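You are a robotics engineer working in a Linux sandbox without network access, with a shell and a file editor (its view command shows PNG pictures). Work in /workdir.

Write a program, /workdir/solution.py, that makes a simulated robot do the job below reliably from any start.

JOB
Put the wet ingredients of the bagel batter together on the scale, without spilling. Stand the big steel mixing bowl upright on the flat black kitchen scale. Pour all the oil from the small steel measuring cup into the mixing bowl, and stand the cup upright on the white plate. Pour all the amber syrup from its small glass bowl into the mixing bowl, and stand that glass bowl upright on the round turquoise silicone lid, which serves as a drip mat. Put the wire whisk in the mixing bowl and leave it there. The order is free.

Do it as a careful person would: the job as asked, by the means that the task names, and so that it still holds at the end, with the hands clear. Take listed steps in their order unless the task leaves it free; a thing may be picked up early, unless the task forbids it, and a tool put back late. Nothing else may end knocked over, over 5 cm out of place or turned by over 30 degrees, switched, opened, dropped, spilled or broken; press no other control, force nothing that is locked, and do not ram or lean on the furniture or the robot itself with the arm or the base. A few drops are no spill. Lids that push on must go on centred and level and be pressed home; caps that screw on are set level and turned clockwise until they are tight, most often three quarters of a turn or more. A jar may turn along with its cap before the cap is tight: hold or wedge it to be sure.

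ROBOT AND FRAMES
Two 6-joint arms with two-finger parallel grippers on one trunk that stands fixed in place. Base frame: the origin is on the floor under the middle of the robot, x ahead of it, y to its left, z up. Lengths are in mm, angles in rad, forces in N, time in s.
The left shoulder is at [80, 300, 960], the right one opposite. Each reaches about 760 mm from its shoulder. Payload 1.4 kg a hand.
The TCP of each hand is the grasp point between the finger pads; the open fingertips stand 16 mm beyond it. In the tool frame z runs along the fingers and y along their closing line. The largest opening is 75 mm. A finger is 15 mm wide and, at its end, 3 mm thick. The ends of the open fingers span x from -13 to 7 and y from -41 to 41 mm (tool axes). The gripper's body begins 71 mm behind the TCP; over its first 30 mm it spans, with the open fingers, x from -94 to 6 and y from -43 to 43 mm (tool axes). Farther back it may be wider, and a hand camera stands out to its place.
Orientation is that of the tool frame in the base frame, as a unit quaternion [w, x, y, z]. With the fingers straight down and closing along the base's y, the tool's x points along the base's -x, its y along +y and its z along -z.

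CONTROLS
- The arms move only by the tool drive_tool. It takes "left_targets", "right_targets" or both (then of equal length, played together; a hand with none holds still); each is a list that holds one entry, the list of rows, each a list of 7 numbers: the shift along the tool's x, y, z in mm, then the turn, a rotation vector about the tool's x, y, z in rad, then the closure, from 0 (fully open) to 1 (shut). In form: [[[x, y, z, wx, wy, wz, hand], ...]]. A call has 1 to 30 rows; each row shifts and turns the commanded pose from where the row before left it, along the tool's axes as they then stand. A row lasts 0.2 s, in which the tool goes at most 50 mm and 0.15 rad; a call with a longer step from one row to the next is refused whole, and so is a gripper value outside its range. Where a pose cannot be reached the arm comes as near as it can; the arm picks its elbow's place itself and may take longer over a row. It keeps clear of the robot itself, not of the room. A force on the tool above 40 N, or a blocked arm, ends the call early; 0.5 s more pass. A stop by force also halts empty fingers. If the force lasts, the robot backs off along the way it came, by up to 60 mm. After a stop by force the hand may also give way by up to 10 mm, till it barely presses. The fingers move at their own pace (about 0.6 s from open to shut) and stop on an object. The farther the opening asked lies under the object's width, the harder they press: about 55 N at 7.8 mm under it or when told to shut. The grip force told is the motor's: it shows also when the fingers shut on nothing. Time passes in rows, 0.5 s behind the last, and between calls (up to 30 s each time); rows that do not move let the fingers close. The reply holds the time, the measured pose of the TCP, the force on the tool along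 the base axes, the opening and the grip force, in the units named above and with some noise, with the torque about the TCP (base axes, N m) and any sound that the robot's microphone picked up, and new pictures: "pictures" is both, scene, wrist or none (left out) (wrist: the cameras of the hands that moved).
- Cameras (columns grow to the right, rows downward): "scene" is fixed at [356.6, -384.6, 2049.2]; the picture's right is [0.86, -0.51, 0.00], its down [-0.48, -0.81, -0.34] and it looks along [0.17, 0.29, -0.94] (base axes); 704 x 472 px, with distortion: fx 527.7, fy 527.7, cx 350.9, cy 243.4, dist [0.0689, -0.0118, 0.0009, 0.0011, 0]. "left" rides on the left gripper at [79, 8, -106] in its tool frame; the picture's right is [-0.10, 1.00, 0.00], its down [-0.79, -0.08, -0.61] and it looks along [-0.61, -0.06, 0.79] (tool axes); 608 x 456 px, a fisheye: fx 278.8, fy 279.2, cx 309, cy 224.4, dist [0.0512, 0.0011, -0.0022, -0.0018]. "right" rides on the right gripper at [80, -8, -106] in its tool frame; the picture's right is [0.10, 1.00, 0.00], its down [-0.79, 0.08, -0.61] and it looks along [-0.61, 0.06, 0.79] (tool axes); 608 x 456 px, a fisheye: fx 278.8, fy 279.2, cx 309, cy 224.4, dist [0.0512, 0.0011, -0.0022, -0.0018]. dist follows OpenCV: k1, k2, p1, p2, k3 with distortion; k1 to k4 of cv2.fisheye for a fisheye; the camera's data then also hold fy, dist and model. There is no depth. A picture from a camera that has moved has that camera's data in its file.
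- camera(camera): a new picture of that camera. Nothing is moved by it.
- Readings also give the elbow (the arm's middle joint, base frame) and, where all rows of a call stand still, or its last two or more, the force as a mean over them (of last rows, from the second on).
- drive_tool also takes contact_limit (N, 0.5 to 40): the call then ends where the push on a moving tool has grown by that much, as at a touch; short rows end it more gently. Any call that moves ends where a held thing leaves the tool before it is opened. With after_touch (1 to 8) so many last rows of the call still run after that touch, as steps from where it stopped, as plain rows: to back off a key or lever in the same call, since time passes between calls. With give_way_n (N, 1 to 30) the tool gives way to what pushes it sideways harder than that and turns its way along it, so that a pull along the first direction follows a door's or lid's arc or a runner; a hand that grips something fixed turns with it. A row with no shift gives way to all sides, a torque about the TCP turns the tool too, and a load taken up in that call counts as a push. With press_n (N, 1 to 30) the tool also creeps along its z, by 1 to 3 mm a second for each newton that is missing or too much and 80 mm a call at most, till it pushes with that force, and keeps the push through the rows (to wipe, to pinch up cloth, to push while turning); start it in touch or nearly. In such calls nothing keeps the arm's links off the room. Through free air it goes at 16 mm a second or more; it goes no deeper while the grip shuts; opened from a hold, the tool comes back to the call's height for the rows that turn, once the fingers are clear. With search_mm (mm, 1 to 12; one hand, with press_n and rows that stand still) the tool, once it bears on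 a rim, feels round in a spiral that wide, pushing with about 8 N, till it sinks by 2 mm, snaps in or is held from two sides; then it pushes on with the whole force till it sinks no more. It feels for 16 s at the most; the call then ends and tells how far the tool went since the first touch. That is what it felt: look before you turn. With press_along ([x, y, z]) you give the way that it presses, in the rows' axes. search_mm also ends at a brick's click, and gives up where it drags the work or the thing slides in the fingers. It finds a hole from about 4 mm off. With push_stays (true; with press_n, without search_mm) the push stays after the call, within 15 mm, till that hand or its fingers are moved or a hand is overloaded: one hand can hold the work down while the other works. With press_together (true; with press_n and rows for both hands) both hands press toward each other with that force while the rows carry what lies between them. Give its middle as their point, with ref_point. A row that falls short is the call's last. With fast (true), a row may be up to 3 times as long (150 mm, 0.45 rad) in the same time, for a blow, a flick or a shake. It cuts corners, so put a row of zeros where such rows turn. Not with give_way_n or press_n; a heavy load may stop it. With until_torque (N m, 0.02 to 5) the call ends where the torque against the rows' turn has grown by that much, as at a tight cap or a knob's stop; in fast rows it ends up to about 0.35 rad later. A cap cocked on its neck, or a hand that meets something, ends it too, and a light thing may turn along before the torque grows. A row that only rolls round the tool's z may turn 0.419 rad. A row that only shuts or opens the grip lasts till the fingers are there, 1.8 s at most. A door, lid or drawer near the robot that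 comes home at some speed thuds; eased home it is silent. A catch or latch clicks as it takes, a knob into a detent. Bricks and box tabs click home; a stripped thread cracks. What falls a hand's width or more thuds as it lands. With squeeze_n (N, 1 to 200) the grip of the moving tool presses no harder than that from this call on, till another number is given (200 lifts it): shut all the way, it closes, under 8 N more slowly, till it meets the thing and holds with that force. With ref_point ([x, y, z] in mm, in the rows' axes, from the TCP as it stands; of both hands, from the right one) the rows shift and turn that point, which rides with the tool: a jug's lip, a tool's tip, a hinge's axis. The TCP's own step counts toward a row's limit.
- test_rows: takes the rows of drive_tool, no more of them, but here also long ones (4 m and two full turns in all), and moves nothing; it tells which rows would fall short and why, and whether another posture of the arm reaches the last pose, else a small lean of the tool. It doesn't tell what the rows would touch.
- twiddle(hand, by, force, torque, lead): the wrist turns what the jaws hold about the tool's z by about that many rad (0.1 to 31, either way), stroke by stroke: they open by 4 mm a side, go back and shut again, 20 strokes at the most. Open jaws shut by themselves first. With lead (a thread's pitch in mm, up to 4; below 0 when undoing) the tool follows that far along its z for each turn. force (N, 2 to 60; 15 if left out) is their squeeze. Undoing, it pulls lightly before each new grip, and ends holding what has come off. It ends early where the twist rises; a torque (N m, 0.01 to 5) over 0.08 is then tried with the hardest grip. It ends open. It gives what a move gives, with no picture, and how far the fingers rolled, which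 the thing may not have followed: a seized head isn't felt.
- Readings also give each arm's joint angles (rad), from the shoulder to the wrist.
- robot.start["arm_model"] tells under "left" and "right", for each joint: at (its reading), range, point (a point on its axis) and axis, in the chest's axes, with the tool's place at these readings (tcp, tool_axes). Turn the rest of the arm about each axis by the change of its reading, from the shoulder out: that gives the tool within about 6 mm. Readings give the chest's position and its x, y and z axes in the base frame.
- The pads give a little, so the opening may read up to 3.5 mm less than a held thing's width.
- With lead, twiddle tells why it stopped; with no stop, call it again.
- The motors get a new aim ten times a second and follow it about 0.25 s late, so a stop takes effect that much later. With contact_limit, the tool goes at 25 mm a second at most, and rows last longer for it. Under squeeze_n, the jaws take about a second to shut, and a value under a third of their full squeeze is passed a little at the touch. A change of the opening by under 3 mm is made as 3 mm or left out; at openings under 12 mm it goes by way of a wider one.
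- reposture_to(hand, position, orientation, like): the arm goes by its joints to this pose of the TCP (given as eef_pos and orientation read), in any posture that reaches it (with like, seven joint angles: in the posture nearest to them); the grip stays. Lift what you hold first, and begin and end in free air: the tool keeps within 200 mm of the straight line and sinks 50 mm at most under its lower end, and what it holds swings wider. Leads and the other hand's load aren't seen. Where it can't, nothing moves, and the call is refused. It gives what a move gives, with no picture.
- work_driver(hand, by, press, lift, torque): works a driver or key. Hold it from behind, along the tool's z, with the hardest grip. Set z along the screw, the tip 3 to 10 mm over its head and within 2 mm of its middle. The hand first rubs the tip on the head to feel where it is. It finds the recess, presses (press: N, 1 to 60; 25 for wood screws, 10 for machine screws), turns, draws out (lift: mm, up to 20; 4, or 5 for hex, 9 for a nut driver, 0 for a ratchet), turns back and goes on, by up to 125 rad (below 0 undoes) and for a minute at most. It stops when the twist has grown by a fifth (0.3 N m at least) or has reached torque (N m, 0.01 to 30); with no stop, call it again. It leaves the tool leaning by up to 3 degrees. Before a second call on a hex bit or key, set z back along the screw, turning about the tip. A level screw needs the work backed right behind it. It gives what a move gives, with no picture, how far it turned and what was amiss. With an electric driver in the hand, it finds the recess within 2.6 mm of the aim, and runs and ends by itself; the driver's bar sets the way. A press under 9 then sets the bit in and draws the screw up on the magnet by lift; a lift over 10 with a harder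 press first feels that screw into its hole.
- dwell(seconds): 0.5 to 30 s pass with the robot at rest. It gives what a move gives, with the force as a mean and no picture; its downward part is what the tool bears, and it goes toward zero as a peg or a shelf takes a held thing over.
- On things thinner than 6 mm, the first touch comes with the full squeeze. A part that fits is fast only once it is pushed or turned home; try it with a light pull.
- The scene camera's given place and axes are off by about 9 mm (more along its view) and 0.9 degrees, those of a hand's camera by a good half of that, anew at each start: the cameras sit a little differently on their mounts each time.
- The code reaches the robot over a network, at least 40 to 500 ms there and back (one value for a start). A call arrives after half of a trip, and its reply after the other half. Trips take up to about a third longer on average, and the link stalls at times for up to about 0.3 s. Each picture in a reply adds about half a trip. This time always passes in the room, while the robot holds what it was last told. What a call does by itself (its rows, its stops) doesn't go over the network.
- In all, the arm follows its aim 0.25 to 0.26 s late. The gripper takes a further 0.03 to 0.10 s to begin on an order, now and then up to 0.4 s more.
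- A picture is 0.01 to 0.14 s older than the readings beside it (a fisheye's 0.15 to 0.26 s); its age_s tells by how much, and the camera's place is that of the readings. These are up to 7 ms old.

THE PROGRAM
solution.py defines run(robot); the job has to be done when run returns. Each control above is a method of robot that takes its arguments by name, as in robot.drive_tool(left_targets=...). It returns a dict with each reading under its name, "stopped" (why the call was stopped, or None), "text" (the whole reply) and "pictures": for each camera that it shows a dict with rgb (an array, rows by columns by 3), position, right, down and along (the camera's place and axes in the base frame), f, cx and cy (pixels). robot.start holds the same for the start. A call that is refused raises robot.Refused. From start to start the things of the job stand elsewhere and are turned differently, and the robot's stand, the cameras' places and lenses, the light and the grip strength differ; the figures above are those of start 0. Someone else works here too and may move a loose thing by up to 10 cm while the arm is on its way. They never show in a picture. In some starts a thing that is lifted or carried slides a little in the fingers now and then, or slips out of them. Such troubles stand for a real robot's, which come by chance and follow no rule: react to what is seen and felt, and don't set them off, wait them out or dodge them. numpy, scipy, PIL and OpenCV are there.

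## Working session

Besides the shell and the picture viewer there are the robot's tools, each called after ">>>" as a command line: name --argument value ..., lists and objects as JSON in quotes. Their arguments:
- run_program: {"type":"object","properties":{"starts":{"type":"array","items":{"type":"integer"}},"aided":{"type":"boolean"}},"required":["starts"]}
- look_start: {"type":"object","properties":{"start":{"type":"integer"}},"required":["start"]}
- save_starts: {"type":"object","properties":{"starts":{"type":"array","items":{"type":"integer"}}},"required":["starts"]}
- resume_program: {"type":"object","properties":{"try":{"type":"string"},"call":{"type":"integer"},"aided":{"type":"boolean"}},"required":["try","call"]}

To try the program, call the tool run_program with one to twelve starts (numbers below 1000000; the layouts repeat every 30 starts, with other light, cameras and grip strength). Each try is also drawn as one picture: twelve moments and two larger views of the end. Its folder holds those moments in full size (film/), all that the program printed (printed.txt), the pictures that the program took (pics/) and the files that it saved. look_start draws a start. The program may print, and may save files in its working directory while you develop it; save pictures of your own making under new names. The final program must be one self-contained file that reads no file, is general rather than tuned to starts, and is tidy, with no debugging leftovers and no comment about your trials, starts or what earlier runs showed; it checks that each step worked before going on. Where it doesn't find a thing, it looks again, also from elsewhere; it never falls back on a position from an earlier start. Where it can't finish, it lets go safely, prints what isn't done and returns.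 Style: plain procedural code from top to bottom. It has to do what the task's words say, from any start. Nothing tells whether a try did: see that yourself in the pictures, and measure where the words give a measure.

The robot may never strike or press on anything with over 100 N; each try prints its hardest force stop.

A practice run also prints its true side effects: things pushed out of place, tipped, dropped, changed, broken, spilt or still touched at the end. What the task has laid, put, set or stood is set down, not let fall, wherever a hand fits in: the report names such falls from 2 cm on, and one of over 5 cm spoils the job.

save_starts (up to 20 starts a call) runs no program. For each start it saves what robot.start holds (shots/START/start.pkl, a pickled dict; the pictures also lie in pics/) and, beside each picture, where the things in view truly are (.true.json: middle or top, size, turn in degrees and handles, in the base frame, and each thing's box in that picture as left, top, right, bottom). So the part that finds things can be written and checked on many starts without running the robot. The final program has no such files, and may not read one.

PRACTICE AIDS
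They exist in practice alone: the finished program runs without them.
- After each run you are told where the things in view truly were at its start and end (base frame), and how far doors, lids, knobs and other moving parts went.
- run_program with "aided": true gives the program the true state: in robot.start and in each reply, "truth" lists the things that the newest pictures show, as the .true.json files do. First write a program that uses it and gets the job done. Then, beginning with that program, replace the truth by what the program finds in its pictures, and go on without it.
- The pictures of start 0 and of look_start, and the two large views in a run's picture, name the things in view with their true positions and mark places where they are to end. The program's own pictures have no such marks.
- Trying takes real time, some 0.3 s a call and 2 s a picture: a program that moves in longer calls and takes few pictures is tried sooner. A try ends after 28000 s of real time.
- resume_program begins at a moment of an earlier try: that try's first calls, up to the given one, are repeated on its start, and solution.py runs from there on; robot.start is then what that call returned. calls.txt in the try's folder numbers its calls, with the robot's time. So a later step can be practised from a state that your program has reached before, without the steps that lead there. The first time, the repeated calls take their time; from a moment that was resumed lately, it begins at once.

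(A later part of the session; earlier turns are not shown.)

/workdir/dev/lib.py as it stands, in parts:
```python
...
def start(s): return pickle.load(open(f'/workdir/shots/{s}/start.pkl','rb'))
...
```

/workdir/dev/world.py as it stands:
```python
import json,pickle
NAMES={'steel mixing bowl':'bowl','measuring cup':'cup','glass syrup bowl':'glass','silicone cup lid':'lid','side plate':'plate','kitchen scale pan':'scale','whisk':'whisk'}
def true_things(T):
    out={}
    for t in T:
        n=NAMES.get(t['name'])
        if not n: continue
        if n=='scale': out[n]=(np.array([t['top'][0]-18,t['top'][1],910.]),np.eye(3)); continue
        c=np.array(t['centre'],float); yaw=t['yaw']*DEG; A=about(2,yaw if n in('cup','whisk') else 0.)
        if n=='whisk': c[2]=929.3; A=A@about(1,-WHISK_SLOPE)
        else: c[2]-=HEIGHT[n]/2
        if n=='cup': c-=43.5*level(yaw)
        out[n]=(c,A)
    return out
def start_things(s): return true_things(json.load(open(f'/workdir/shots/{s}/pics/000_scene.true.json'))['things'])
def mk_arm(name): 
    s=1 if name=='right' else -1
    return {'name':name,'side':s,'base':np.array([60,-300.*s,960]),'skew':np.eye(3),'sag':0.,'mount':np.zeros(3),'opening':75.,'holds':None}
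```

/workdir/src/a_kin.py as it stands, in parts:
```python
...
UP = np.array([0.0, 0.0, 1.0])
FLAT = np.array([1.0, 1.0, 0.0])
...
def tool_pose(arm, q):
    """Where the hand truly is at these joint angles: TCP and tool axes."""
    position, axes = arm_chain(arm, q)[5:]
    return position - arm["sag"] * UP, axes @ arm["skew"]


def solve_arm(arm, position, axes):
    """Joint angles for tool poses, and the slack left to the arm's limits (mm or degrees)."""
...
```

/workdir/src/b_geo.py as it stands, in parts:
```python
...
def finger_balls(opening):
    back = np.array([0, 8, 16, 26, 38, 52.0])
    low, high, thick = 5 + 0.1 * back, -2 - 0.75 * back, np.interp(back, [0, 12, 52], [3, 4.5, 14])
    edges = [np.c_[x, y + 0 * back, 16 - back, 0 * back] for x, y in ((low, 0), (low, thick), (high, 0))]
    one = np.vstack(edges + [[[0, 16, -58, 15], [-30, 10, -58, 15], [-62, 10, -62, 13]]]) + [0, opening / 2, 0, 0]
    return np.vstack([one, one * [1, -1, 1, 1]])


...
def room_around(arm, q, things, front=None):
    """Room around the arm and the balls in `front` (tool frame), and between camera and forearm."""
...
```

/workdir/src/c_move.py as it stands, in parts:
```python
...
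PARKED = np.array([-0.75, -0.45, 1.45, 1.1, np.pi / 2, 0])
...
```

```bash
cd /workdir; cat > dev/t29.py <<'E'
exec(open('/workdir/dev/lib.py').read())
for s in range(40):
    if s%30==3: continue
    d=start(s); T=start_things(s); out=str(s)
    for h in ('left','right'):
        arm=mk_arm(h); q=np.delete(d[h+'_joint angles'],2); p,A=tool_pose(arm,q)
        back=p-[max(p[0]-250,0),0,0]; up=np.array([back+20*UP,back*FLAT+1120*UP])
        st,sl=solve_arm(arm,up,A)
        for nm,stops in (('old',[q,np.r_[q[0],PARKED[1:]],PARKED]),('new',[q,*st,PARKED])):
            Q=np.vstack([np.linspace(a,b,15) for a,b in zip(stops,stops[1:])]); r=room_around(arm,Q,T,finger_balls(75))
            out+=f" {h[0]} {nm} {r[0]:.0f}>{r[2:].min():.0f}"
        out+=f" sl {sl.min():.0f} z {p[2]:.0f} |"
    if s<30: print(out)
print(tool_pose(mk_arm('right'),PARKED))
E
python3 dev/t29.py
```

```text
0 l old 61>71 l new 61>15 sl -21 z 1033 | r old 96>96 r new 96>61 sl -22 z 1035 |
1 l old 25>37 l new 25>15 sl -21 z 884 | r old 81>77 r new 81>72 sl -36 z 889 |
2 l old 13>36 l new 13>16 sl -21 z 885 | r old 76>108 r new 76>69 sl -36 z 890 |
4 l old 26>41 l new 26>14 sl -21 z 889 | r old 31>32 r new 31>36 sl -21 z 884 |
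5 l old 60>70 l new 60>14 sl -22 z 1033 | r old 96>97 r new 96>61 sl -22 z 1034 |
6 l old 26>36 l new 26>16 sl -21 z 885 | r old 31>47 r new 31>35 sl -21 z 884 |
7 l old 62>71 l new 62>16 sl -21 z 1032 | r old 95>96 r new 95>59 sl -23 z 1034 |
8 l old 62>71 l new 62>15 sl -21 z 1032 | r old 96>97 r new 96>60 sl -22 z 1034 |
9 l old 23>37 l new 23>16 sl -21 z 886 | r old 32>32 r new 32>35 sl -21 z 885 |
10 l old 32>47 l new 32>35 sl -21 z 885 | r old 77>107 r new 77>68 sl -37 z 887 |
11 l old 60>70 l new 60>15 sl -21 z 1034 | r old 96>96 r new 96>61 sl -22 z 1035 |
12 l old 60>70 l new 60>14 sl -22 z 1033 | r old 96>96 r new 96>60 sl -22 z 1034 |
13 l old 25>37 l new 25>16 sl -21 z 884 | r old 22>18 r new 22>28 sl -20 z 885 |
14 l old 63>72 l new 63>16 sl -20 z 1033 | r old 96>96 r new 96>61 sl -22 z 1035 |
15 l old 62>71 l new 62>16 sl -21 z 1033 | r old 96>96 r new 96>61 sl -22 z 1035 |
16 l old 29>40 l new 29>15 sl -21 z 888 | r old 31>47 r new 31>35 sl -21 z 884 |
17 l old 62>71 l new 62>16 sl -21 z 1033 | r old 96>97 r new 96>61 sl -22 z 1033 |
18 l old 62>71 l new 62>16 sl -21 z 1034 | r old 96>97 r new 96>61 sl -22 z 1034 |
19 l old 17>42 l new 17>24 sl -21 z 885 | r old 56>75 r new 56>58 sl -37 z 886 |
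20 l old 26>37 l new 26>16 sl -21 z 885 | r old 25>37 r new 25>16 sl -21 z 884 |
21 l old 19>37 l new 19>16 sl -21 z 884 | r old 31>31 r new 31>36 sl -21 z 884 |
22 l old 26>36 l new 26>16 sl -21 z 885 | r old 18>14 r new 18>23 sl -20 z 885 |
23 l old 26>36 l new 26>16 sl -21 z 885 | r old 24>21 r new 24>29 sl -21 z 884 |
24 l old 62>71 l new 62>16 sl -21 z 1033 | r old 96>96 r new 96>61 sl -22 z 1035 |
25 l old 62>71 l new 62>16 sl -21 z 1033 | r old 97>97 r new 97>61 sl -22 z 1035 |
26 l old 26>36 l new 26>16 sl -21 z 885 | r old 84>67 r new 84>65 sl -37 z 886 |
27 l old 62>72 l new 62>16 sl -21 z 1033 | r old 96>97 r new 96>61 sl -22 z 1034 |
28 l old 62>71 l new 62>16 sl -21 z 1033 | r old 96>96 r new 96>61 sl -22 z 1034 |
29 l old 62>71 l new 62>16 sl -21 z 1034 | r old 96>96 r new 96>60 sl -22 z 1035 |
(array([ 253.3, -480. , 1221.3]), array([[-0.4,  0.7,  0.6],
       [ 0.3,  0.7, -0.6],
       [-0.9,  0. , -0.5]]))
```

```bash
cd /workdir; ls; ls src dev; wc -l src/*; cat src/a_kin.py src/b_geo.py
```

```text
__pycache__
dev
old
pics
runs
shots
solution.py
src
start0
dev:
all.txt
base.py
dbg.py
e1.py
e2.py
e3.py
e4.py
e5.py
fake.py
fits.py
kin0.py
lib.py
m0.png
m1.png
m2.png
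m3.png
m4.png
m5.png
m6.png
mk.sh
mont.py
reach.py
rect.py
show.py
t1.py
t10.py
t11.py
t12.py
t13.py
t14.py
t15.py
t16.py
t17.py
t18.py
t19.py
t2.py
t20.py
t21.py
t22.py
t23.py
t24.py
t25.py
t26.py
t27.py
t28.py
t29.py
t3.py
t4.py
t5.py
t6.py
t7.py
t8.py
t9.py
whisk_views.pkl
world.py
z.png

src:
a_kin.py
b_geo.py
c_move.py
d_cam.py
e_scene.py
f_plan.py
g_job.py
  146 src/a_kin.py
  152 src/b_geo.py
  146 src/c_move.py
  192 src/d_cam.py
  142 src/e_scene.py
  166 src/f_plan.py
  205 src/g_job.py
 1149 total
"""Stand the mixing bowl on the scale, pour syrup and oil into it and lay the whisk in it.

The scene camera finds the things, and a hand's camera corrects their places before each grip.
Every vessel is pinched by its wall. Lengths are in mm, angles in rad.
"""
import itertools

import cv2
import numpy as np
from scipy.spatial.transform import Rotation

DEG = np.pi / 180
UP = np.array([0.0, 0.0, 1.0])
FLAT = np.array([1.0, 1.0, 0.0])


class Setback(Exception):
    """A step did not work as planned."""


# ---------------------------------------------------------------- small mathematics
# Most functions take whole arrays of vectors, poses or joint angles at once.


def turn(vector):
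    """Rotation matrices of rotation vectors."""
    vector = np.array(vector, float)
    return Rotation.from_rotvec(vector.reshape(-1, 3)).as_matrix().reshape(vector.shape + (3,))


def turn_of(matrix):
    """Rotation vectors of rotation matrices."""
    return Rotation.from_matrix(np.array(matrix).reshape(-1, 3, 3)).as_rotvec().reshape(matrix.shape[:-1])


def about(axis, angle):
    return turn(np.multiply.outer(angle, np.eye(3)[axis]))


def apply(matrix, vector):
    return (matrix @ np.asarray(vector, float)[..., None])[..., 0]


def inverse(matrix):
    return np.swapaxes(matrix, -1, -2)


def norm(vector):
    return np.sqrt(np.einsum("...i,...i", vector, vector))


def unit(vector):
    return vector / (norm(vector)[..., None] + 1e-9)


def level(angle):
    """Horizontal unit vectors with these headings."""
    return np.stack([np.cos(angle), np.sin(angle), np.zeros_like(angle)], -1)


def heading_of(vector):
    return np.arctan2(vector[..., 1], vector[..., 0])


def tilt_of(axes):
    return np.arccos(np.clip(axes[..., 2, 2], -1, 1))


def short_of(value, wanted):
    return np.maximum(wanted - value, 0)


def grid(*values):
    """All combinations of the values, as one array for each."""
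    return np.array(list(itertools.product(*values)), float).T


def search(cost, guess, spread, rounds=10, count=160):
    """The parameters of least cost and that cost, by breeding the best samples with ever less noise."""
    random = np.random.default_rng(0)
    best, spread = np.array(guess, float, ndmin=2), np.array(spread, float)
    for share in np.geomspace(1, 0.04, rounds):
        one, two, three = best[random.integers(len(best), size=(3, count))]
        bred = one + random.random((count, 1))**2 * (two - three) + share * spread * random.standard_normal(one.shape)
        tried = np.vstack([best, bred])
        costs = cost(tried)
        best = tried[np.argsort(costs)[:count // 8]]
    return best[0], costs.min()


# ---------------------------------------------------------------- kinematics
# An arm is a dict. Its "skew" and "sag" tell how the hand truly lies against its readings.

UPPER_ARM, FOREARM, WRIST_LINK = 264.0, 252.25, 74.0
WRIST_TO_TCP = np.array([44.0, 0.0, 166.3])
LINK_TO_TOOL = np.array([[0.0, 0, 1], [0, 1, 0], [-1, 0, 0]])
ELBOW_ZERO = 1.811
JOINT_LOW = np.array([-2.583, -1.536, ELBOW_ZERO - np.pi / 2, -1.536, 0.035, -2.059])
JOINT_HIGH = np.array([3.019, 2.059, 3.054, 1.536, 3.107, 2.059])
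JOINT_SPARE = np.array([0.01, 0.01, 0.07, 0.01, 0.01, 0.01])
SHOULDER = np.eye(6)[1]


def arm_chain(arm, q):
    """Shoulder, elbow, forearm's end, wrist, wrist link's axes, TCP and tool axes, as read."""
    side, q = arm["side"], np.moveaxis(q, -1, 0)
    plane = about(2, side * q[0])
    shoulder = arm["base"] + 20 * plane[..., 0]
    elbow = shoulder + UPPER_ARM * (plane @ about(1, q[1] - np.pi / 2))[..., 0]
    end = elbow + FOREARM * (plane @ about(1, q[1] + q[2] - ELBOW_ZERO))[..., 0]
    link = plane @ about(1, q[1] + q[2] + q[3] - np.pi / 2)
    wrist = end + WRIST_LINK * link[..., 0]
    axes = link @ about(2, side * (np.pi / 2 - q[4])) @ about(0, side * q[5]) @ LINK_TO_TOOL
    return shoulder, elbow, end, wrist, link, wrist + axes @ WRIST_TO_TCP, axes


def tool_pose(arm, q):
    """Where the hand truly is at these joint angles: TCP and tool axes."""
    position, axes = arm_chain(arm, q)[5:]
    return position - arm["sag"] * UP, axes @ arm["skew"]


def solve_arm(arm, position, axes):
    """Joint angles for tool poses, and the slack left to the arm's limits (mm or degrees)."""
    side, axes = arm["side"], axes @ arm["skew"].T
    wrist = position + arm["sag"] * UP - axes @ WRIST_TO_TCP - arm["base"]
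    heading = heading_of(wrist)
    m = about(2, -heading) @ axes @ LINK_TO_TOOL.T
    yaw = np.arcsin(np.clip(m[..., 1, 0], -1, 1))
    pitch = np.arctan2(-m[..., 2, 0], m[..., 0, 0])
    roll = np.arctan2(-m[..., 1, 2], m[..., 1, 1])
    out = norm(wrist[..., :2]) - 20 - WRIST_LINK * np.cos(pitch)
    up = wrist[..., 2] + WRIST_LINK * np.sin(pitch)
    span = np.hypot(out, up)
    bend = np.arccos(np.clip((span**2 - UPPER_ARM**2 - FOREARM**2) / (2 * UPPER_ARM * FOREARM), -1, 1))
    upper = np.arctan2(-up, out) - np.arctan2(FOREARM * np.sin(bend), UPPER_ARM + FOREARM * np.cos(bend))
    q = np.stack([side * heading, upper + np.pi / 2, bend + ELBOW_ZERO - np.pi / 2,
                  pitch - upper - bend + np.pi / 2 - ELBOW_ZERO, np.pi / 2 - side * yaw, side * roll], -1)
    to_limits = np.delete(np.minimum(q - JOINT_LOW, JOINT_HIGH - q), 2, -1).min(-1) / DEG
    return q, np.minimum.reduce([UPPER_ARM + FOREARM - span, span - 170, to_limits, 75 - np.abs(yaw) / DEG])


def raised(arm, q, height):
    """Joint angles with the hand higher by a turn of the shoulder alone, which is the truest move."""
    reach = norm((arm_chain(arm, q)[5] - arm["base"]) * FLAT) - 20
    return q - np.multiply.outer(height / np.maximum(reach, 200), SHOULDER)


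# ---------------------------------------------------------------- shapes and clearance
# A thing is a pose (at, axes): the middle of its underside, or for the whisk that of its axis.
# x runs toward the cup's handle, the whisk's wires and the scale's far end.

COUNTER, COUNTER_EDGE, BACK_ROW = 910.0, 380.0, 865.0
HEIGHT = {"bowl": 125.0, "cup": 52.0, "glass": 50.0, "lid": 20.0, "plate": 20.0, "scale": 18.0, "whisk": 0.0}
RADIUS = {"bowl": 129.0, "cup": 39.0, "glass": 42.0, "lid": 57.0, "plate": 99.0, "scale": 139.0}
SEAT = {"scale": np.array([18.0, 0, 18]), "lid": np.array([0.0, 0, 20]), "plate": np.array([0.0, 0, 8])}
TARGET = {"bowl": "scale", "glass": "lid", "cup": "plate", "whisk": "bowl"}
DRAIN_TIME = {"glass": 22.0, "cup": 8.0}
PROFILE = {
    "bowl": np.array([[0, 6], [54.5, 6], [76, 21], [99, 46], [113, 76], [120, 121], [127, 122.0]]),
    "cup": np.array([[0, 2], [34, 2], [35.5, 46], [37, 50.0]]),
    "glass": np.array([[0, 2], [20, 2], [32, 15], [37.5, 30], [39.8, 48.0]]),
}
SCALE_HALF = np.array([110.0, 85.0])
CUP_HANDLE = np.array([[x, 0, 50, 9.0] for x in range(48, 121, 12)])
WHISK_BALLS = np.array([[x, 0, 0, 10.0] for x in range(-134, -13, 15)]
                       + [[5, 0, 0, 9], [25, 0, 0, 13], [52, 0, 0, 20], [85, 0, 0, 26], [117, 0, 0, 27]])
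WHISK_HEIGHT, WHISK_SLOPE = 19.3, 3.7 * DEG
SMALL_RING, LARGE_RING = (level(np.arange(0, 360, step) * DEG) for step in (45, 20))


def shell_balls(name):
    """Balls (x, y, z, radius) that cover a thing, in its own frame."""
    if name == "whisk":
        return WHISK_BALLS
    ring = LARGE_RING if name == "bowl" else SMALL_RING
    balls = np.vstack([np.c_[ring * r + UP * z, np.full(len(ring), 2)] for r, z in PROFILE[name][[1, -3, -1]]])
    return np.vstack([balls, CUP_HANDLE]) if name == "cup" else balls


def finger_balls(opening):
    back = np.array([0, 8, 16, 26, 38, 52.0])
    low, high, thick = 5 + 0.1 * back, -2 - 0.75 * back, np.interp(back, [0, 12, 52], [3, 4.5, 14])
    edges = [np.c_[x, y + 0 * back, 16 - back, 0 * back] for x, y in ((low, 0), (low, thick), (high, 0))]
    one = np.vstack(edges + [[[0, 16, -58, 15], [-30, 10, -58, 15], [-62, 10, -62, 13]]]) + [0, opening / 2, 0, 0]
    return np.vstack([one, one * [1, -1, 1, 1]])


def hand_balls(arm):
    """The gripper's body, the wrist's barrel, the camera's stalk and, last, the camera."""
    body = [[x, y, -80, 18] for x in (-10, -44, -78) for y in (-28, 28)]
    barrel = [[-44, 0, z, 32] for z in (-112, -145, -180)]
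    y = -8.0 * arm["side"]
    return np.array(body + barrel + [[10, y, -128, 7], [35, y, -124, 7], [58, y, -120, 7], [86, y, -115, 16]])


def placed(balls, position, axes):
    """Balls of a frame in the base frame: middles (poses x balls x 3) and radii."""
    return position[..., None, :] + balls[:, :3] @ inverse(axes), balls[:, 3]


def link_balls(arm, q):
    shoulder, elbow, end, wrist, link = arm_chain(arm, q)[:5]
    along = unit(end - elbow)
    root = elbow + 14 * along + 58 * np.cross(along, link[..., 1])
    middles = [shoulder + (elbow - shoulder) * t for t in (0.5, 0.75)] + [elbow]
    middles += [root + (end - root) * t for t in np.linspace(0, 1, 7)] + [wrist + 65 * link[..., 2]]
    return np.stack(middles, -2), np.array([36, 36, 42] + [32] * 6 + [36, 40.0])


def box_distance(outside):
    """Signed distance to a box, from how far a point lies beyond each pair of its sides."""
    return norm(np.maximum(outside, 0)) + np.minimum(outside.max(-1), 0)


def distance_to(name, local):
    """Distance to a thing from points in its own frame."""
    if name == "whisk":
        return (norm(local[..., None, :] - WHISK_BALLS[::2, :3]) - WHISK_BALLS[::2, 3] - 3).min(-1)
    above = np.abs(local[..., 2:] - HEIGHT[name] / 2) - HEIGHT[name] / 2
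    radial = norm(local[..., :2])[..., None]
    if name == "scale":
        return box_distance(np.concatenate([np.abs(local[..., :2]) - SCALE_HALF, above], -1))
    if name not in PROFILE:
        return box_distance(np.concatenate([radial - RADIUS[name], above], -1))
    start, step = PROFILE[name][:-1], np.diff(PROFILE[name], axis=0)
    offset = np.concatenate([radial, local[..., 2:]], -1)[..., None, :] - start
    share = np.clip((offset * step).sum(-1) / (step**2).sum(-1), 0, 1)
    distance = norm(offset - share[..., None] * step).min(-1) - 2
    if name == "cup":
        return np.minimum(distance, box_distance(np.abs(local - [82, 0, 50]) - [45, 10, 2]))
    return distance


def gap(middles, radii, things, counter=True):
    """Least room between the balls and the things, the counter and what stands at its back."""
    room = np.full(middles.shape[:-1], 200.0)
    if counter:
        room = box_distance(np.stack([COUNTER_EDGE - middles[..., 0], middles[..., 2] - COUNTER], -1))
        room = np.minimum(room, box_distance(middles[..., ::2] * [-1, 1] + [BACK_ROW, -COUNTER - 130]))
    for name, (at, axes) in things.items():
        near = norm(middles - at - UP * HEIGHT[name] / 2) - radii < (140 if name == "glass" else 220)
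        room[near] = np.minimum(room[near], distance_to(name, (middles[near] - at) @ axes))
    return (room - radii).min(-1)


def without(things, *names):
    return {name: pose for name, pose in things.items() if name not in names}


def standing(things, name, pose):
    """The pose at the height of what it stands on there: its target or the counter."""
    place = pose[0] * FLAT + COUNTER * UP
    if name in PROFILE and TARGET[name] in things:
        at, axes = things[TARGET[name]]
        place[..., 2] += SEAT[TARGET[name]][2] * (distance_to(TARGET[name], (place - at) @ axes + UP) < 0)
    return place, about(2, heading_of(pose[1][:, 0]))


def room_around(arm, q, things, front=None):
    """Room around the arm and the balls in `front` (tool frame), and between camera and forearm."""
    pose = tool_pose(arm, q)
    links, link_radii = link_balls(arm, q)
    hand, hand_radii = placed(hand_balls(arm), *pose)
    own = (norm(links[..., :-1, :] - hand[..., -1:, :]) - link_radii[:-1] - hand_radii[-1]).min(-1)
    room = np.minimum.reduce([gap(links, link_radii, things), gap(hand, hand_radii, things), own - 10])
    return room if front is None else np.minimum(room, gap(*placed(front, *pose), things))


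def strain(arm, pose, things, front=None, margin=25, rises=()):
    """Joint angles for tool poses, and a cost for coming near the arm's limits or the things, there or higher up."""
    q, slack = solve_arm(arm, *pose)
    room = room_around(arm, np.stack([raised(arm, q, rise) for rise in (0, *rises)]), things, front).min(0)
    return q, 6 * short_of(slack, 1.5) + 0.3 * short_of(slack, 10) + 4 * short_of(room, 6) + 0.5 * short_of(room, margin)


# A hold is the pose of a held thing in the tool frame.


def hold_of(tool, thing):
    return apply(inverse(tool[1]), thing[0] - tool[0]), inverse(tool[1]) @ thing[1]


def thing_pose(hold, tool):
    return tool[0] + apply(tool[1], hold[0]), tool[1] @ hold[1]


def holding_pose(hold, at, axes):
    """Tool poses that bring the held thing to these poses."""
    tool_axes = axes @ inverse(hold[1])
    return at - apply(tool_axes, hold[0]), tool_axes


def front_balls(arm):
    """The fingers and what they hold."""
    if arm["holds"] is None:
        return finger_balls(arm["opening"])
    return np.vstack([finger_balls(12), np.column_stack(placed(shell_balls(arm["holds"]), *arm["hold"]))])
```

```bash
cd /workdir; cat src/c_move.py src/d_cam.py
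```

```text
# ---------------------------------------------------------------- motion
# bot holds the robot, its last readings, the arms and the things. An arm's "aim" is its command.

FULL_OPENING = 75.0
PARKED = np.array([-0.75, -0.45, 1.45, 1.1, np.pi / 2, 0])
LEVERS = np.array([550, 550, 400, 240, 180, 120.0])
LOAD_SAG = {None: 0, "bowl": 18, "glass": 8, "cup": 8, "whisk": 6}


def joints(bot, arm):
    return np.delete(bot["readings"][arm["name"] + "_joint angles"], 2)


def hand_pose(bot, arm):
    return tool_pose(arm, joints(bot, arm))


def grip_width(bot, arm):
    return bot["readings"][arm["name"] + "_grip_width"]


def drive(bot, arm, path, **options):
    """Command these joint angles, one set a row."""
    for first in range(0, len(path), 30):
        part = np.vstack([arm["aim"], path[first:first + 30]])
        positions, axes = arm_chain(arm, part)[5:]
        back = inverse(axes[:-1])
        closure = np.full(len(back), 1 - arm["opening"] / FULL_OPENING)
        rows = np.c_[apply(back, np.diff(positions, axis=0)), turn_of(back @ axes[1:]), closure]
        bot["readings"] = bot["robot"].drive_tool(**{arm["name"] + "_targets": [rows.tolist()]}, **options)
        arm["aim"] = part[-1]
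        position, reached = arm_chain(arm, joints(bot, arm))[5:]
        astray = norm(position - positions[-1]) > 70 or norm(turn_of(reached.T @ axes[-1])) > 20 * DEG
        if bot["readings"]["stopped"] or astray:
            arm["aim"] = joints(bot, arm)
            raise Setback(f"the {arm['name']} arm did not get through ({bot['readings']['stopped']})")


def follow(bot, arm, stops, speed=1.0):
    """Run through these joint angles, starting and ending softly; speed 1 peaks at 200 mm/s."""
    stops = np.vstack([arm["aim"], np.clip(stops, JOINT_LOW + JOINT_SPARE, JOINT_HIGH - JOINT_SPARE)])
    fine = np.vstack([stops[:1]] + [np.linspace(a, b, 20)[1:] for a, b in zip(stops, stops[1:])])
    positions, axes = arm_chain(arm, fine)[5:]
    steps = np.maximum(norm(np.diff(positions, axis=0)) / 40, norm(turn_of(inverse(axes[:-1]) @ axes[1:])) / 0.12)
    length = np.r_[0, np.cumsum(steps + 1e-6)] / speed
    count = int(length[-1] + min(length[-1], 3)) + 1
    pace = np.minimum(np.minimum(np.arange(1, count + 1), np.arange(count, 0, -1)), 4)
    marks = np.r_[np.cumsum(pace) / pace.sum(), 1] * length[-1]
    drive(bot, arm, np.stack([np.interp(marks, length, joint) for joint in fine.T], -1))


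def set_opening(bot, arm, opening, rows=4, **options):
    arm["opening"] = opening
    drive(bot, arm, np.tile(arm["aim"], (rows, 1)), **options)


def settle(bot, arm, goal, within=2.0, tries=9):
    """Move the command on, past the joints' friction, until the soft arm reads the goal."""
    wanted, before = tool_pose(arm, goal), None
    for _ in range(tries):
        now = joints(bot, arm)
        position, axes = tool_pose(arm, now)
        if norm(position - wanted[0]) < within and norm(turn_of(axes.T @ wanted[1])) < 1.5 * DEG:
            return
        step = goal - now
        if before is not None:
            stuck = (np.abs(now - before) < 0.3 * np.abs(step)) & (np.abs(step) * LEVERS > 1)
            step += stuck * np.sign(step) * 2 / LEVERS
        before = now
        follow(bot, arm, goal + np.clip(arm["aim"] + step - goal, -0.1, 0.1), 0.4)


def lower(bot, arm, height, push=12):
    """Turn the shoulder until the TCP is down at this height, or bears on something."""
    sinking, stalled = False, 0
    for _ in range(24):
        before = hand_pose(bot, arm)[0][2]
        if before < height + 1 or stalled > (push if sinking else push + 30):
            return
        step = min(max(before - height - 8, 4), 25, before - height + 1)
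        follow(bot, arm, raised(arm, arm["aim"], -step), 0.3)
        sunk = before - hand_pose(bot, arm)[0][2]
        sinking = sinking or sunk > 0.6 * step
        stalled = 0 if sunk > 0.6 * step else stalled + step - sunk


def via_points(arm, q):
    """Joint angles above, beside and behind a posture, with the hand as level as it is there."""
    position, axes = tool_pose(arm, q)
    up, back, aside = grid([25, 55, 100, 160, 230], [0, 50, 120, 220], [-0.15, 0, 0.15])
    inward = unit((arm["base"] - position) * FLAT)
    points, slack = solve_arm(arm, position + np.outer(up, UP) + np.outer(back, inward), axes)
    points[:, 0] += aside
    return np.vstack([points[slack > 2], raised(arm, q, np.array([30, 60, 120, 200])), np.r_[q[0], PARKED[1:]]])


def find_route(bot, arm, start, goal, margin=28):
    """Stops on a short way to the goal that keeps the margin, or as much room as its two ends have."""
    front, things, ends = front_balls(arm), bot["things"], np.array([start, goal])
    end_places, end_axes = tool_pose(arm, ends)
    end_room = room_around(arm, ends, things, front)

    def legs(a, b):
        q = np.linspace(*np.broadcast_arrays(a, b), 14, axis=-2)
        positions, axes = tool_pose(arm, q)
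        room = room_around(arm, q, things, front)
        wanted = np.minimum(margin, (end_room + 0.25 * norm(positions[..., None, :] - end_places)).min(-1))
        lack = short_of(room, wanted - 2) + 10 * short_of(room, np.minimum(wanted - 4, 6))
        if arm["holds"] in ("cup", "glass"):
            lack += 10 * short_of(max(tilt_of(end_axes @ arm["hold"][1]).max() + DEG, 14 * DEG), tilt_of(axes @ arm["hold"][1])) / DEG
        return norm((b - a) * LEVERS) + 40 * lack.max(-1), lack.max(-1)

    if legs(start, goal)[1] == 0:
        return [goal]
    leaving, arriving = (np.vstack([q, via_points(arm, q)]) for q in ends)
    (out_cost, out_lack), (in_cost, in_lack) = legs(start, leaving), legs(arriving, goal)
    least = out_cost[:, None] + in_cost + norm((leaving[:, None] - arriving) * LEVERS)
    order = np.argsort(least, axis=None)
    best = (np.inf,)
    for batch in np.array_split(order[:900], 12):
        i, j = np.unravel_index(batch, least.shape)
        if least[i[0], j[0]] > best[0]:
            break
        cost, lack = legs(leaving[i], arriving[j])
        cost, lack = cost + out_cost[i] + in_cost[j], np.maximum.reduce([lack, out_lack[i], in_lack[j]])
        k = cost.argmin()
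        best = min(best, (cost[k], lack[k], i[k], j[k]))
    if best[1] > 45:
        raise Setback(f"no free way for the {arm['name']} arm")
    return [leaving[best[2]], arriving[best[3]], goal]


def travel(bot, arm, goal):
    route = np.array(find_route(bot, arm, joints(bot, arm), goal))
    follow(bot, arm, raised(arm, route, LOAD_SAG[arm["holds"]]), 0.5 if arm["holds"] else 1.0)


def park(bot, arm):
    """Take the arm up and aside, and set its command anew."""
    travel(bot, arm, PARKED)
    position, axes = arm_chain(arm, PARKED)[5:]
    x, y, z, w = Rotation.from_matrix(axes).as_quat()
    bot["readings"] = bot["robot"].reposture_to(hand=arm["name"], position=position.tolist(), orientation=[w, x, y, z],
                                                like=np.insert(PARKED, 2, 0).tolist())


# ---------------------------------------------------------------- pictures and outlines
# A view is a picture's dict with "axes" (right, down and along as columns) and "lab" added.

RIM = {"bowl": (124.8, 124.0, 4.2, 1.2), "cup": (37.2, 50.6, 1.8, 1.4), "glass": (40.0, 48.0, 2.0, 2.0),
       "lid": (53.0, 16.0, 4.0, 4.0), "plate": (97.0, 18.0, 2.5, 2.0)}  # radius, height, half width, half depth
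FLANK = {"bowl": np.array([[76, 19], [100, 45], [114, 75], [120.5, 110]]),
         "cup": np.array([[35.0, 4], [36.2, 46]]),
         "glass": np.array([[23, 2], [31, 10], [36, 19], [39, 29], [40.5, 43]])}
HANDLE_RADIUS, HANDLE_ENDS = 9.0, np.array([[-133, 0, 0], [-19, 0, 0.0]])
ARC = 6
BAND = 0.6
COARSE_BLUR, COARSE_COUNT, FINE_COUNT, FINE_SHARE, ROUNDS = 2.5, 500, 200, 0.3, 12


def view_of(picture):
    axes = np.array([picture["right"], picture["down"], picture["along"]], float).T
    lab = cv2.cvtColor(cv2.GaussianBlur(np.asarray(picture["rgb"], np.float32) / 255, (0, 0), 0.6), cv2.COLOR_RGB2Lab)
    shown = np.pad(np.ones(np.subtract(lab.shape[:2], 6), np.float32), 3)
    return dict(picture, position=np.array(picture["position"], float), axes=turn(turn_of(axes)), lab=lab, shown=shown)


def scene_view(bot):
    """A new picture of the scene camera, with the arms and what they hold marked as not shown."""
    view = view_of(bot["robot"].camera(camera="scene")["pictures"]["scene"])
    view["position"] += bot["scene shift"]
    for arm in bot["arms"]:
        hand = placed(np.vstack([hand_balls(arm), front_balls(arm)]), *hand_pose(bot, arm))
        for middles, radii in (link_balls(arm, joints(bot, arm)), hand):
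            sizes = (radii + 14) * view["f"] / norm(middles - view["position"])
            for spot, size in zip(pixels(view, middles), sizes):
                cv2.circle(view["shown"], (int(spot[0]), int(spot[1])), int(size), 0, -1)
    return view


def hand_view(bot, arm):
    """A new picture of a hand's camera at rest, placed where that camera truly is."""
    set_opening(bot, arm, arm["opening"], 1, pictures="wrist")
    view, tool = view_of(bot["readings"]["pictures"][arm["name"]]), hand_pose(bot, arm)
    at, axes = hold_of(arm_chain(arm, joints(bot, arm))[5:], (view["position"], view["axes"]))
    view["position"], view["axes"] = thing_pose((at + arm["mount"], axes), tool)
    hide_fingers(view, tool, grip_width(bot, arm))
    return view


def hide_fingers(view, tool, width):
    finger = np.array([[4, 0, 16], [4, 4, 16], [5, 6, 4], [9, 13, -28], [9, 22, -45], [-40, 0, -36], [-80, 0, -60.0]])
    body = grid([-90, 6], [-45, 45], [-100, -50]).T
    for corners in ((finger + [0, width / 2, 0]) * [1, -1, 1], finger + [0, width / 2, 0], body):
        cv2.fillConvexPoly(view["shown"], cv2.convexHull(np.int32(pixels(view, tool[0] + corners @ tool[1].T))), 0)


def pixels(view, points):
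    """Where points of the base frame show in the picture."""
    x, y, z = np.moveaxis((points - view["position"]) @ view["axes"], -1, 0)
    k = view["dist"]
    if view["model"] == "fisheye":
        radial = np.hypot(x, y) + 1e-9
        angle = np.arctan2(radial, z)
        scale = angle * np.polyval([*k[3::-1], 1], angle**2) / radial
        u, v = x * scale, y * scale
    else:
        x, y = x / z, y / z
        square = x * x + y * y
        scale = np.polyval([k[4], k[1], k[0], 1], np.minimum(square, 2)) + 2 * (k[2] * y + k[3] * x)
        u, v = x * scale + k[3] * square, y * scale + k[2] * square
    return np.stack([view["cx"] + view["f"] * u, view["cy"] + view["fy"] * v], -1)


def read_at(image, spots):
    """The image's values at pixel places; zero outside of it."""
    flat = np.nan_to_num(spots.reshape(-1, 2), nan=-9).astype(np.float32)
    padded = np.pad(flat, ((0, -len(flat) % 512), (0, 0))).reshape(-1, 512, 2)
    values = cv2.remap(image, padded, None, cv2.INTER_LINEAR)
    return values.reshape((-1,) + image.shape[2:])[:len(flat)].reshape(spots.shape[:-1] + image.shape[2:])


def straight_arcs(corners, pieces):
    """Arcs along the line between two corners (... x 2 x 3)."""
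    share = np.linspace(0, 1, pieces * ARC).reshape(pieces, ARC, 1)
    return corners[..., None, :1, :] * (1 - share) + corners[..., None, 1:, :] * share


def handle_outline(eye):
    toward = HANDLE_RADIUS * unit(eye * [0, 1, 1])[:, None]
    aside, bend = np.cross([1.0, 0, 0], toward), np.linspace(-0.9, 0.9, ARC)[:, None]
    ends = HANDLE_ENDS[:, None] + (np.cos(bend) * toward + np.sin(bend) * aside)[:, None]
    return np.concatenate([straight_arcs(HANDLE_ENDS + side * aside, 5) for side in (1, -1)] + [ends, ends], 1)


def outline(name, eye):
    """Arcs of a thing's outline in its own frame, for each eye (eyes x arcs x points x 3); NaN where hidden."""
    if name == "scale":
        sides = np.array([[[-98, 84, 16], [98, 84, 16]], [[109, -73, 16], [109, 73, 16.0]]])
        return straight_arcs(np.vstack([sides, sides * [-1, -1, 1]]), 3).reshape(1, -1, ARC, 3)
    if name == "whisk":
        return handle_outline(eye)
    radius, height, width, depth = RIM[name]
    facing, eyes = heading_of(eye)[:, None, None], eye[:, None, None]
    outward = level(facing + np.linspace(0, 2 * np.pi, 12 * ARC, endpoint=False).reshape(12, ARC))
    rim = radius * outward + height * UP
    aside = unit(np.cross(np.cross(UP, outward), rim - eyes))
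    reach = aside * [width, width, depth]
    aside = reach * [width, width, depth] / norm(reach)[..., None] + aside * short_of(norm(reach), norm(rim - eyes) / 480)[..., None]
    if name not in FLANK or eye[0, 2] > 600:
        return np.concatenate([rim - aside] + [rim + aside] * (name in FLANK), 1)

    def past_rim(points):
        """How far from the middle the lines of sight cross the rim's plane."""
        share = (height - points[..., 2:]) / np.maximum(eyes[..., 2:] - points[..., 2:], 1)
        return norm((points + share * (eyes - points)) * FLAT)[..., None]

    z = np.linspace(FLANK[name][0, 1], FLANK[name][-1, 1], 3 * ARC)
    r = np.interp(z, FLANK[name][:, 1], FLANK[name][:, 0])
    graze = (r - np.gradient(r, z) * (z - eye[:, 2:])) / norm(eye[:, :2])[:, None]
    graze = np.arccos(np.where(np.abs(graze) < 1, graze, np.nan))
    flanks = np.concatenate([r[:, None] * level(facing[:, 0] + side * graze) + z[:, None] * UP for side in (1, -1)], 1)
    flanks = flanks.reshape(-1, 6, ARC, 3)
    arcs = [rim - aside, rim + aside, np.where(past_rim(flanks) > radius, flanks, np.nan)]
    if name == "bowl":
        floor = 54.5 * outward + 9 * UP
        arcs.append(np.where(past_rim(floor) < radius - width, floor, np.nan))
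    return np.concatenate(arcs, 1)


def slopes_of(view, blur):
    smooth = cv2.GaussianBlur(view["lab"], (0, 0), blur) - BAND * cv2.GaussianBlur(view["lab"], (0, 0), 2 * blur + 1.5)
    smooth *= np.float32([1, 1.5, 1.5]) * np.float32(blur + 1) * (1 + BAND * 0.5)
    return [cv2.Sobel(smooth, cv2.CV_32F, *order, scale=1 / 8) for order in ((1, 0), (0, 1))]


def in_picture(view, spots):
    return (read_at(view["shown"], spots) > 0.99).all(-1)


def edge_strength(view, slopes, arcs):
    """How clearly and evenly the picture changes across each arc, from 0 to 1."""
    spots = pixels(view, arcs)
    tangent = unit(np.gradient(spots, axis=-2)).astype(np.float32)
    across, down = (read_at(slope, spots) for slope in slopes)
    over = across * tangent[..., 1:] - down * tangent[..., :1]
    along = across * tangent[..., :1] + down * tangent[..., 1:]
    signal = norm(over.mean(-2))
    noise = np.sqrt((over.var(-2) + (along**2).mean(-2)).sum(-1))
    return np.where(in_picture(view, spots), signal / (signal + noise + 3), 0.2)


def fit_pose(view, name, guess, spread, pivot=None):
    """The pose that fits a thing's outline best near a guess, and how well it does (0 to 1).

    The spread tells how far it may be shifted along the guess's axes (mm), and turned about
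    these axes through the pivot (degrees).
    """
    spread, pivot = np.array(spread, float) * [1, 1, 1, DEG, DEG, DEG], guess[0] if pivot is None else pivot

    def pose(x):
        swing = turn(x[..., 3:] * spread[3:] @ guess[1].T)
        return pivot + apply(swing, guess[0] - pivot) + x[..., :3] * spread[:3] @ guess[1].T, swing @ guess[1]

    def arcs(x):
        at, axes = pose(x)
        return outline(name, apply(inverse(axes), view["position"] - at)) @ inverse(axes)[:, None] + at[:, None, None]

    free, best = (spread > 0) * 1.0, np.zeros(6)
    coarse = (COARSE_BLUR, COARSE_COUNT) if view["model"] == "fisheye" else (1.0, 100)
    for (blur, count), share in ((coarse, 1.0), ((0.7, FINE_COUNT), FINE_SHARE)):
        slopes = slopes_of(view, blur)
        best = search(lambda x: 0.006 * (x**2).sum(-1) - edge_strength(view, slopes, arcs(x)).mean(-1), best, share * free, ROUNDS, count)[0]
    shown = in_picture(view, pixels(view, arcs(best[None])))
    return pose(best), edge_strength(view, slopes, arcs(best[None]))[shown].sum() / max(shown.sum(), 0.4 * shown.size)


def calibrate_mount(bot, arm):
    """Find from the open fingers in its picture how far a hand's camera sits off its given place."""
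    back = np.linspace(1, 44, 3 * ARC).reshape(3, ARC)
    outer = np.stack([4 + 0.1 * back, np.interp(back, [0, 12, 44], [3.95, 5.1, 11.2]), 16 - back], -1)
    inner = np.stack([0.5 - 0.75 * back, 0 * back - 0.7, 16 - back], -1)
    best = 0
    for posture in (PARKED, PARKED - [0, 0, 0, 0.5, 0, 0], PARKED + [0.7, 0, 0, 0, 0, 0]):
        follow(bot, arm, posture)
        view, (position, axes) = hand_view(bot, arm), hand_pose(bot, arm)
        view["shown"][3:-3, 3:-3] = 1
        finger = np.vstack([outer, inner]) + [0, grip_width(bot, arm) / 2, 0]
        edges, slopes = np.vstack([finger, finger * [1, -1, 1]]), slopes_of(view, 1.0)
        shift, cost = search(lambda x: -edge_strength(view, slopes, position + (edges + x[:, None, None]) @ axes.T).mean(-1),
                             np.zeros(3), np.full(3, 6), 12, 400)
        if -cost > best:
            best, arm["mount"] = -cost, arm["mount"] - shift
        if best > 0.65:
            break
    follow(bot, arm, PARKED)
```

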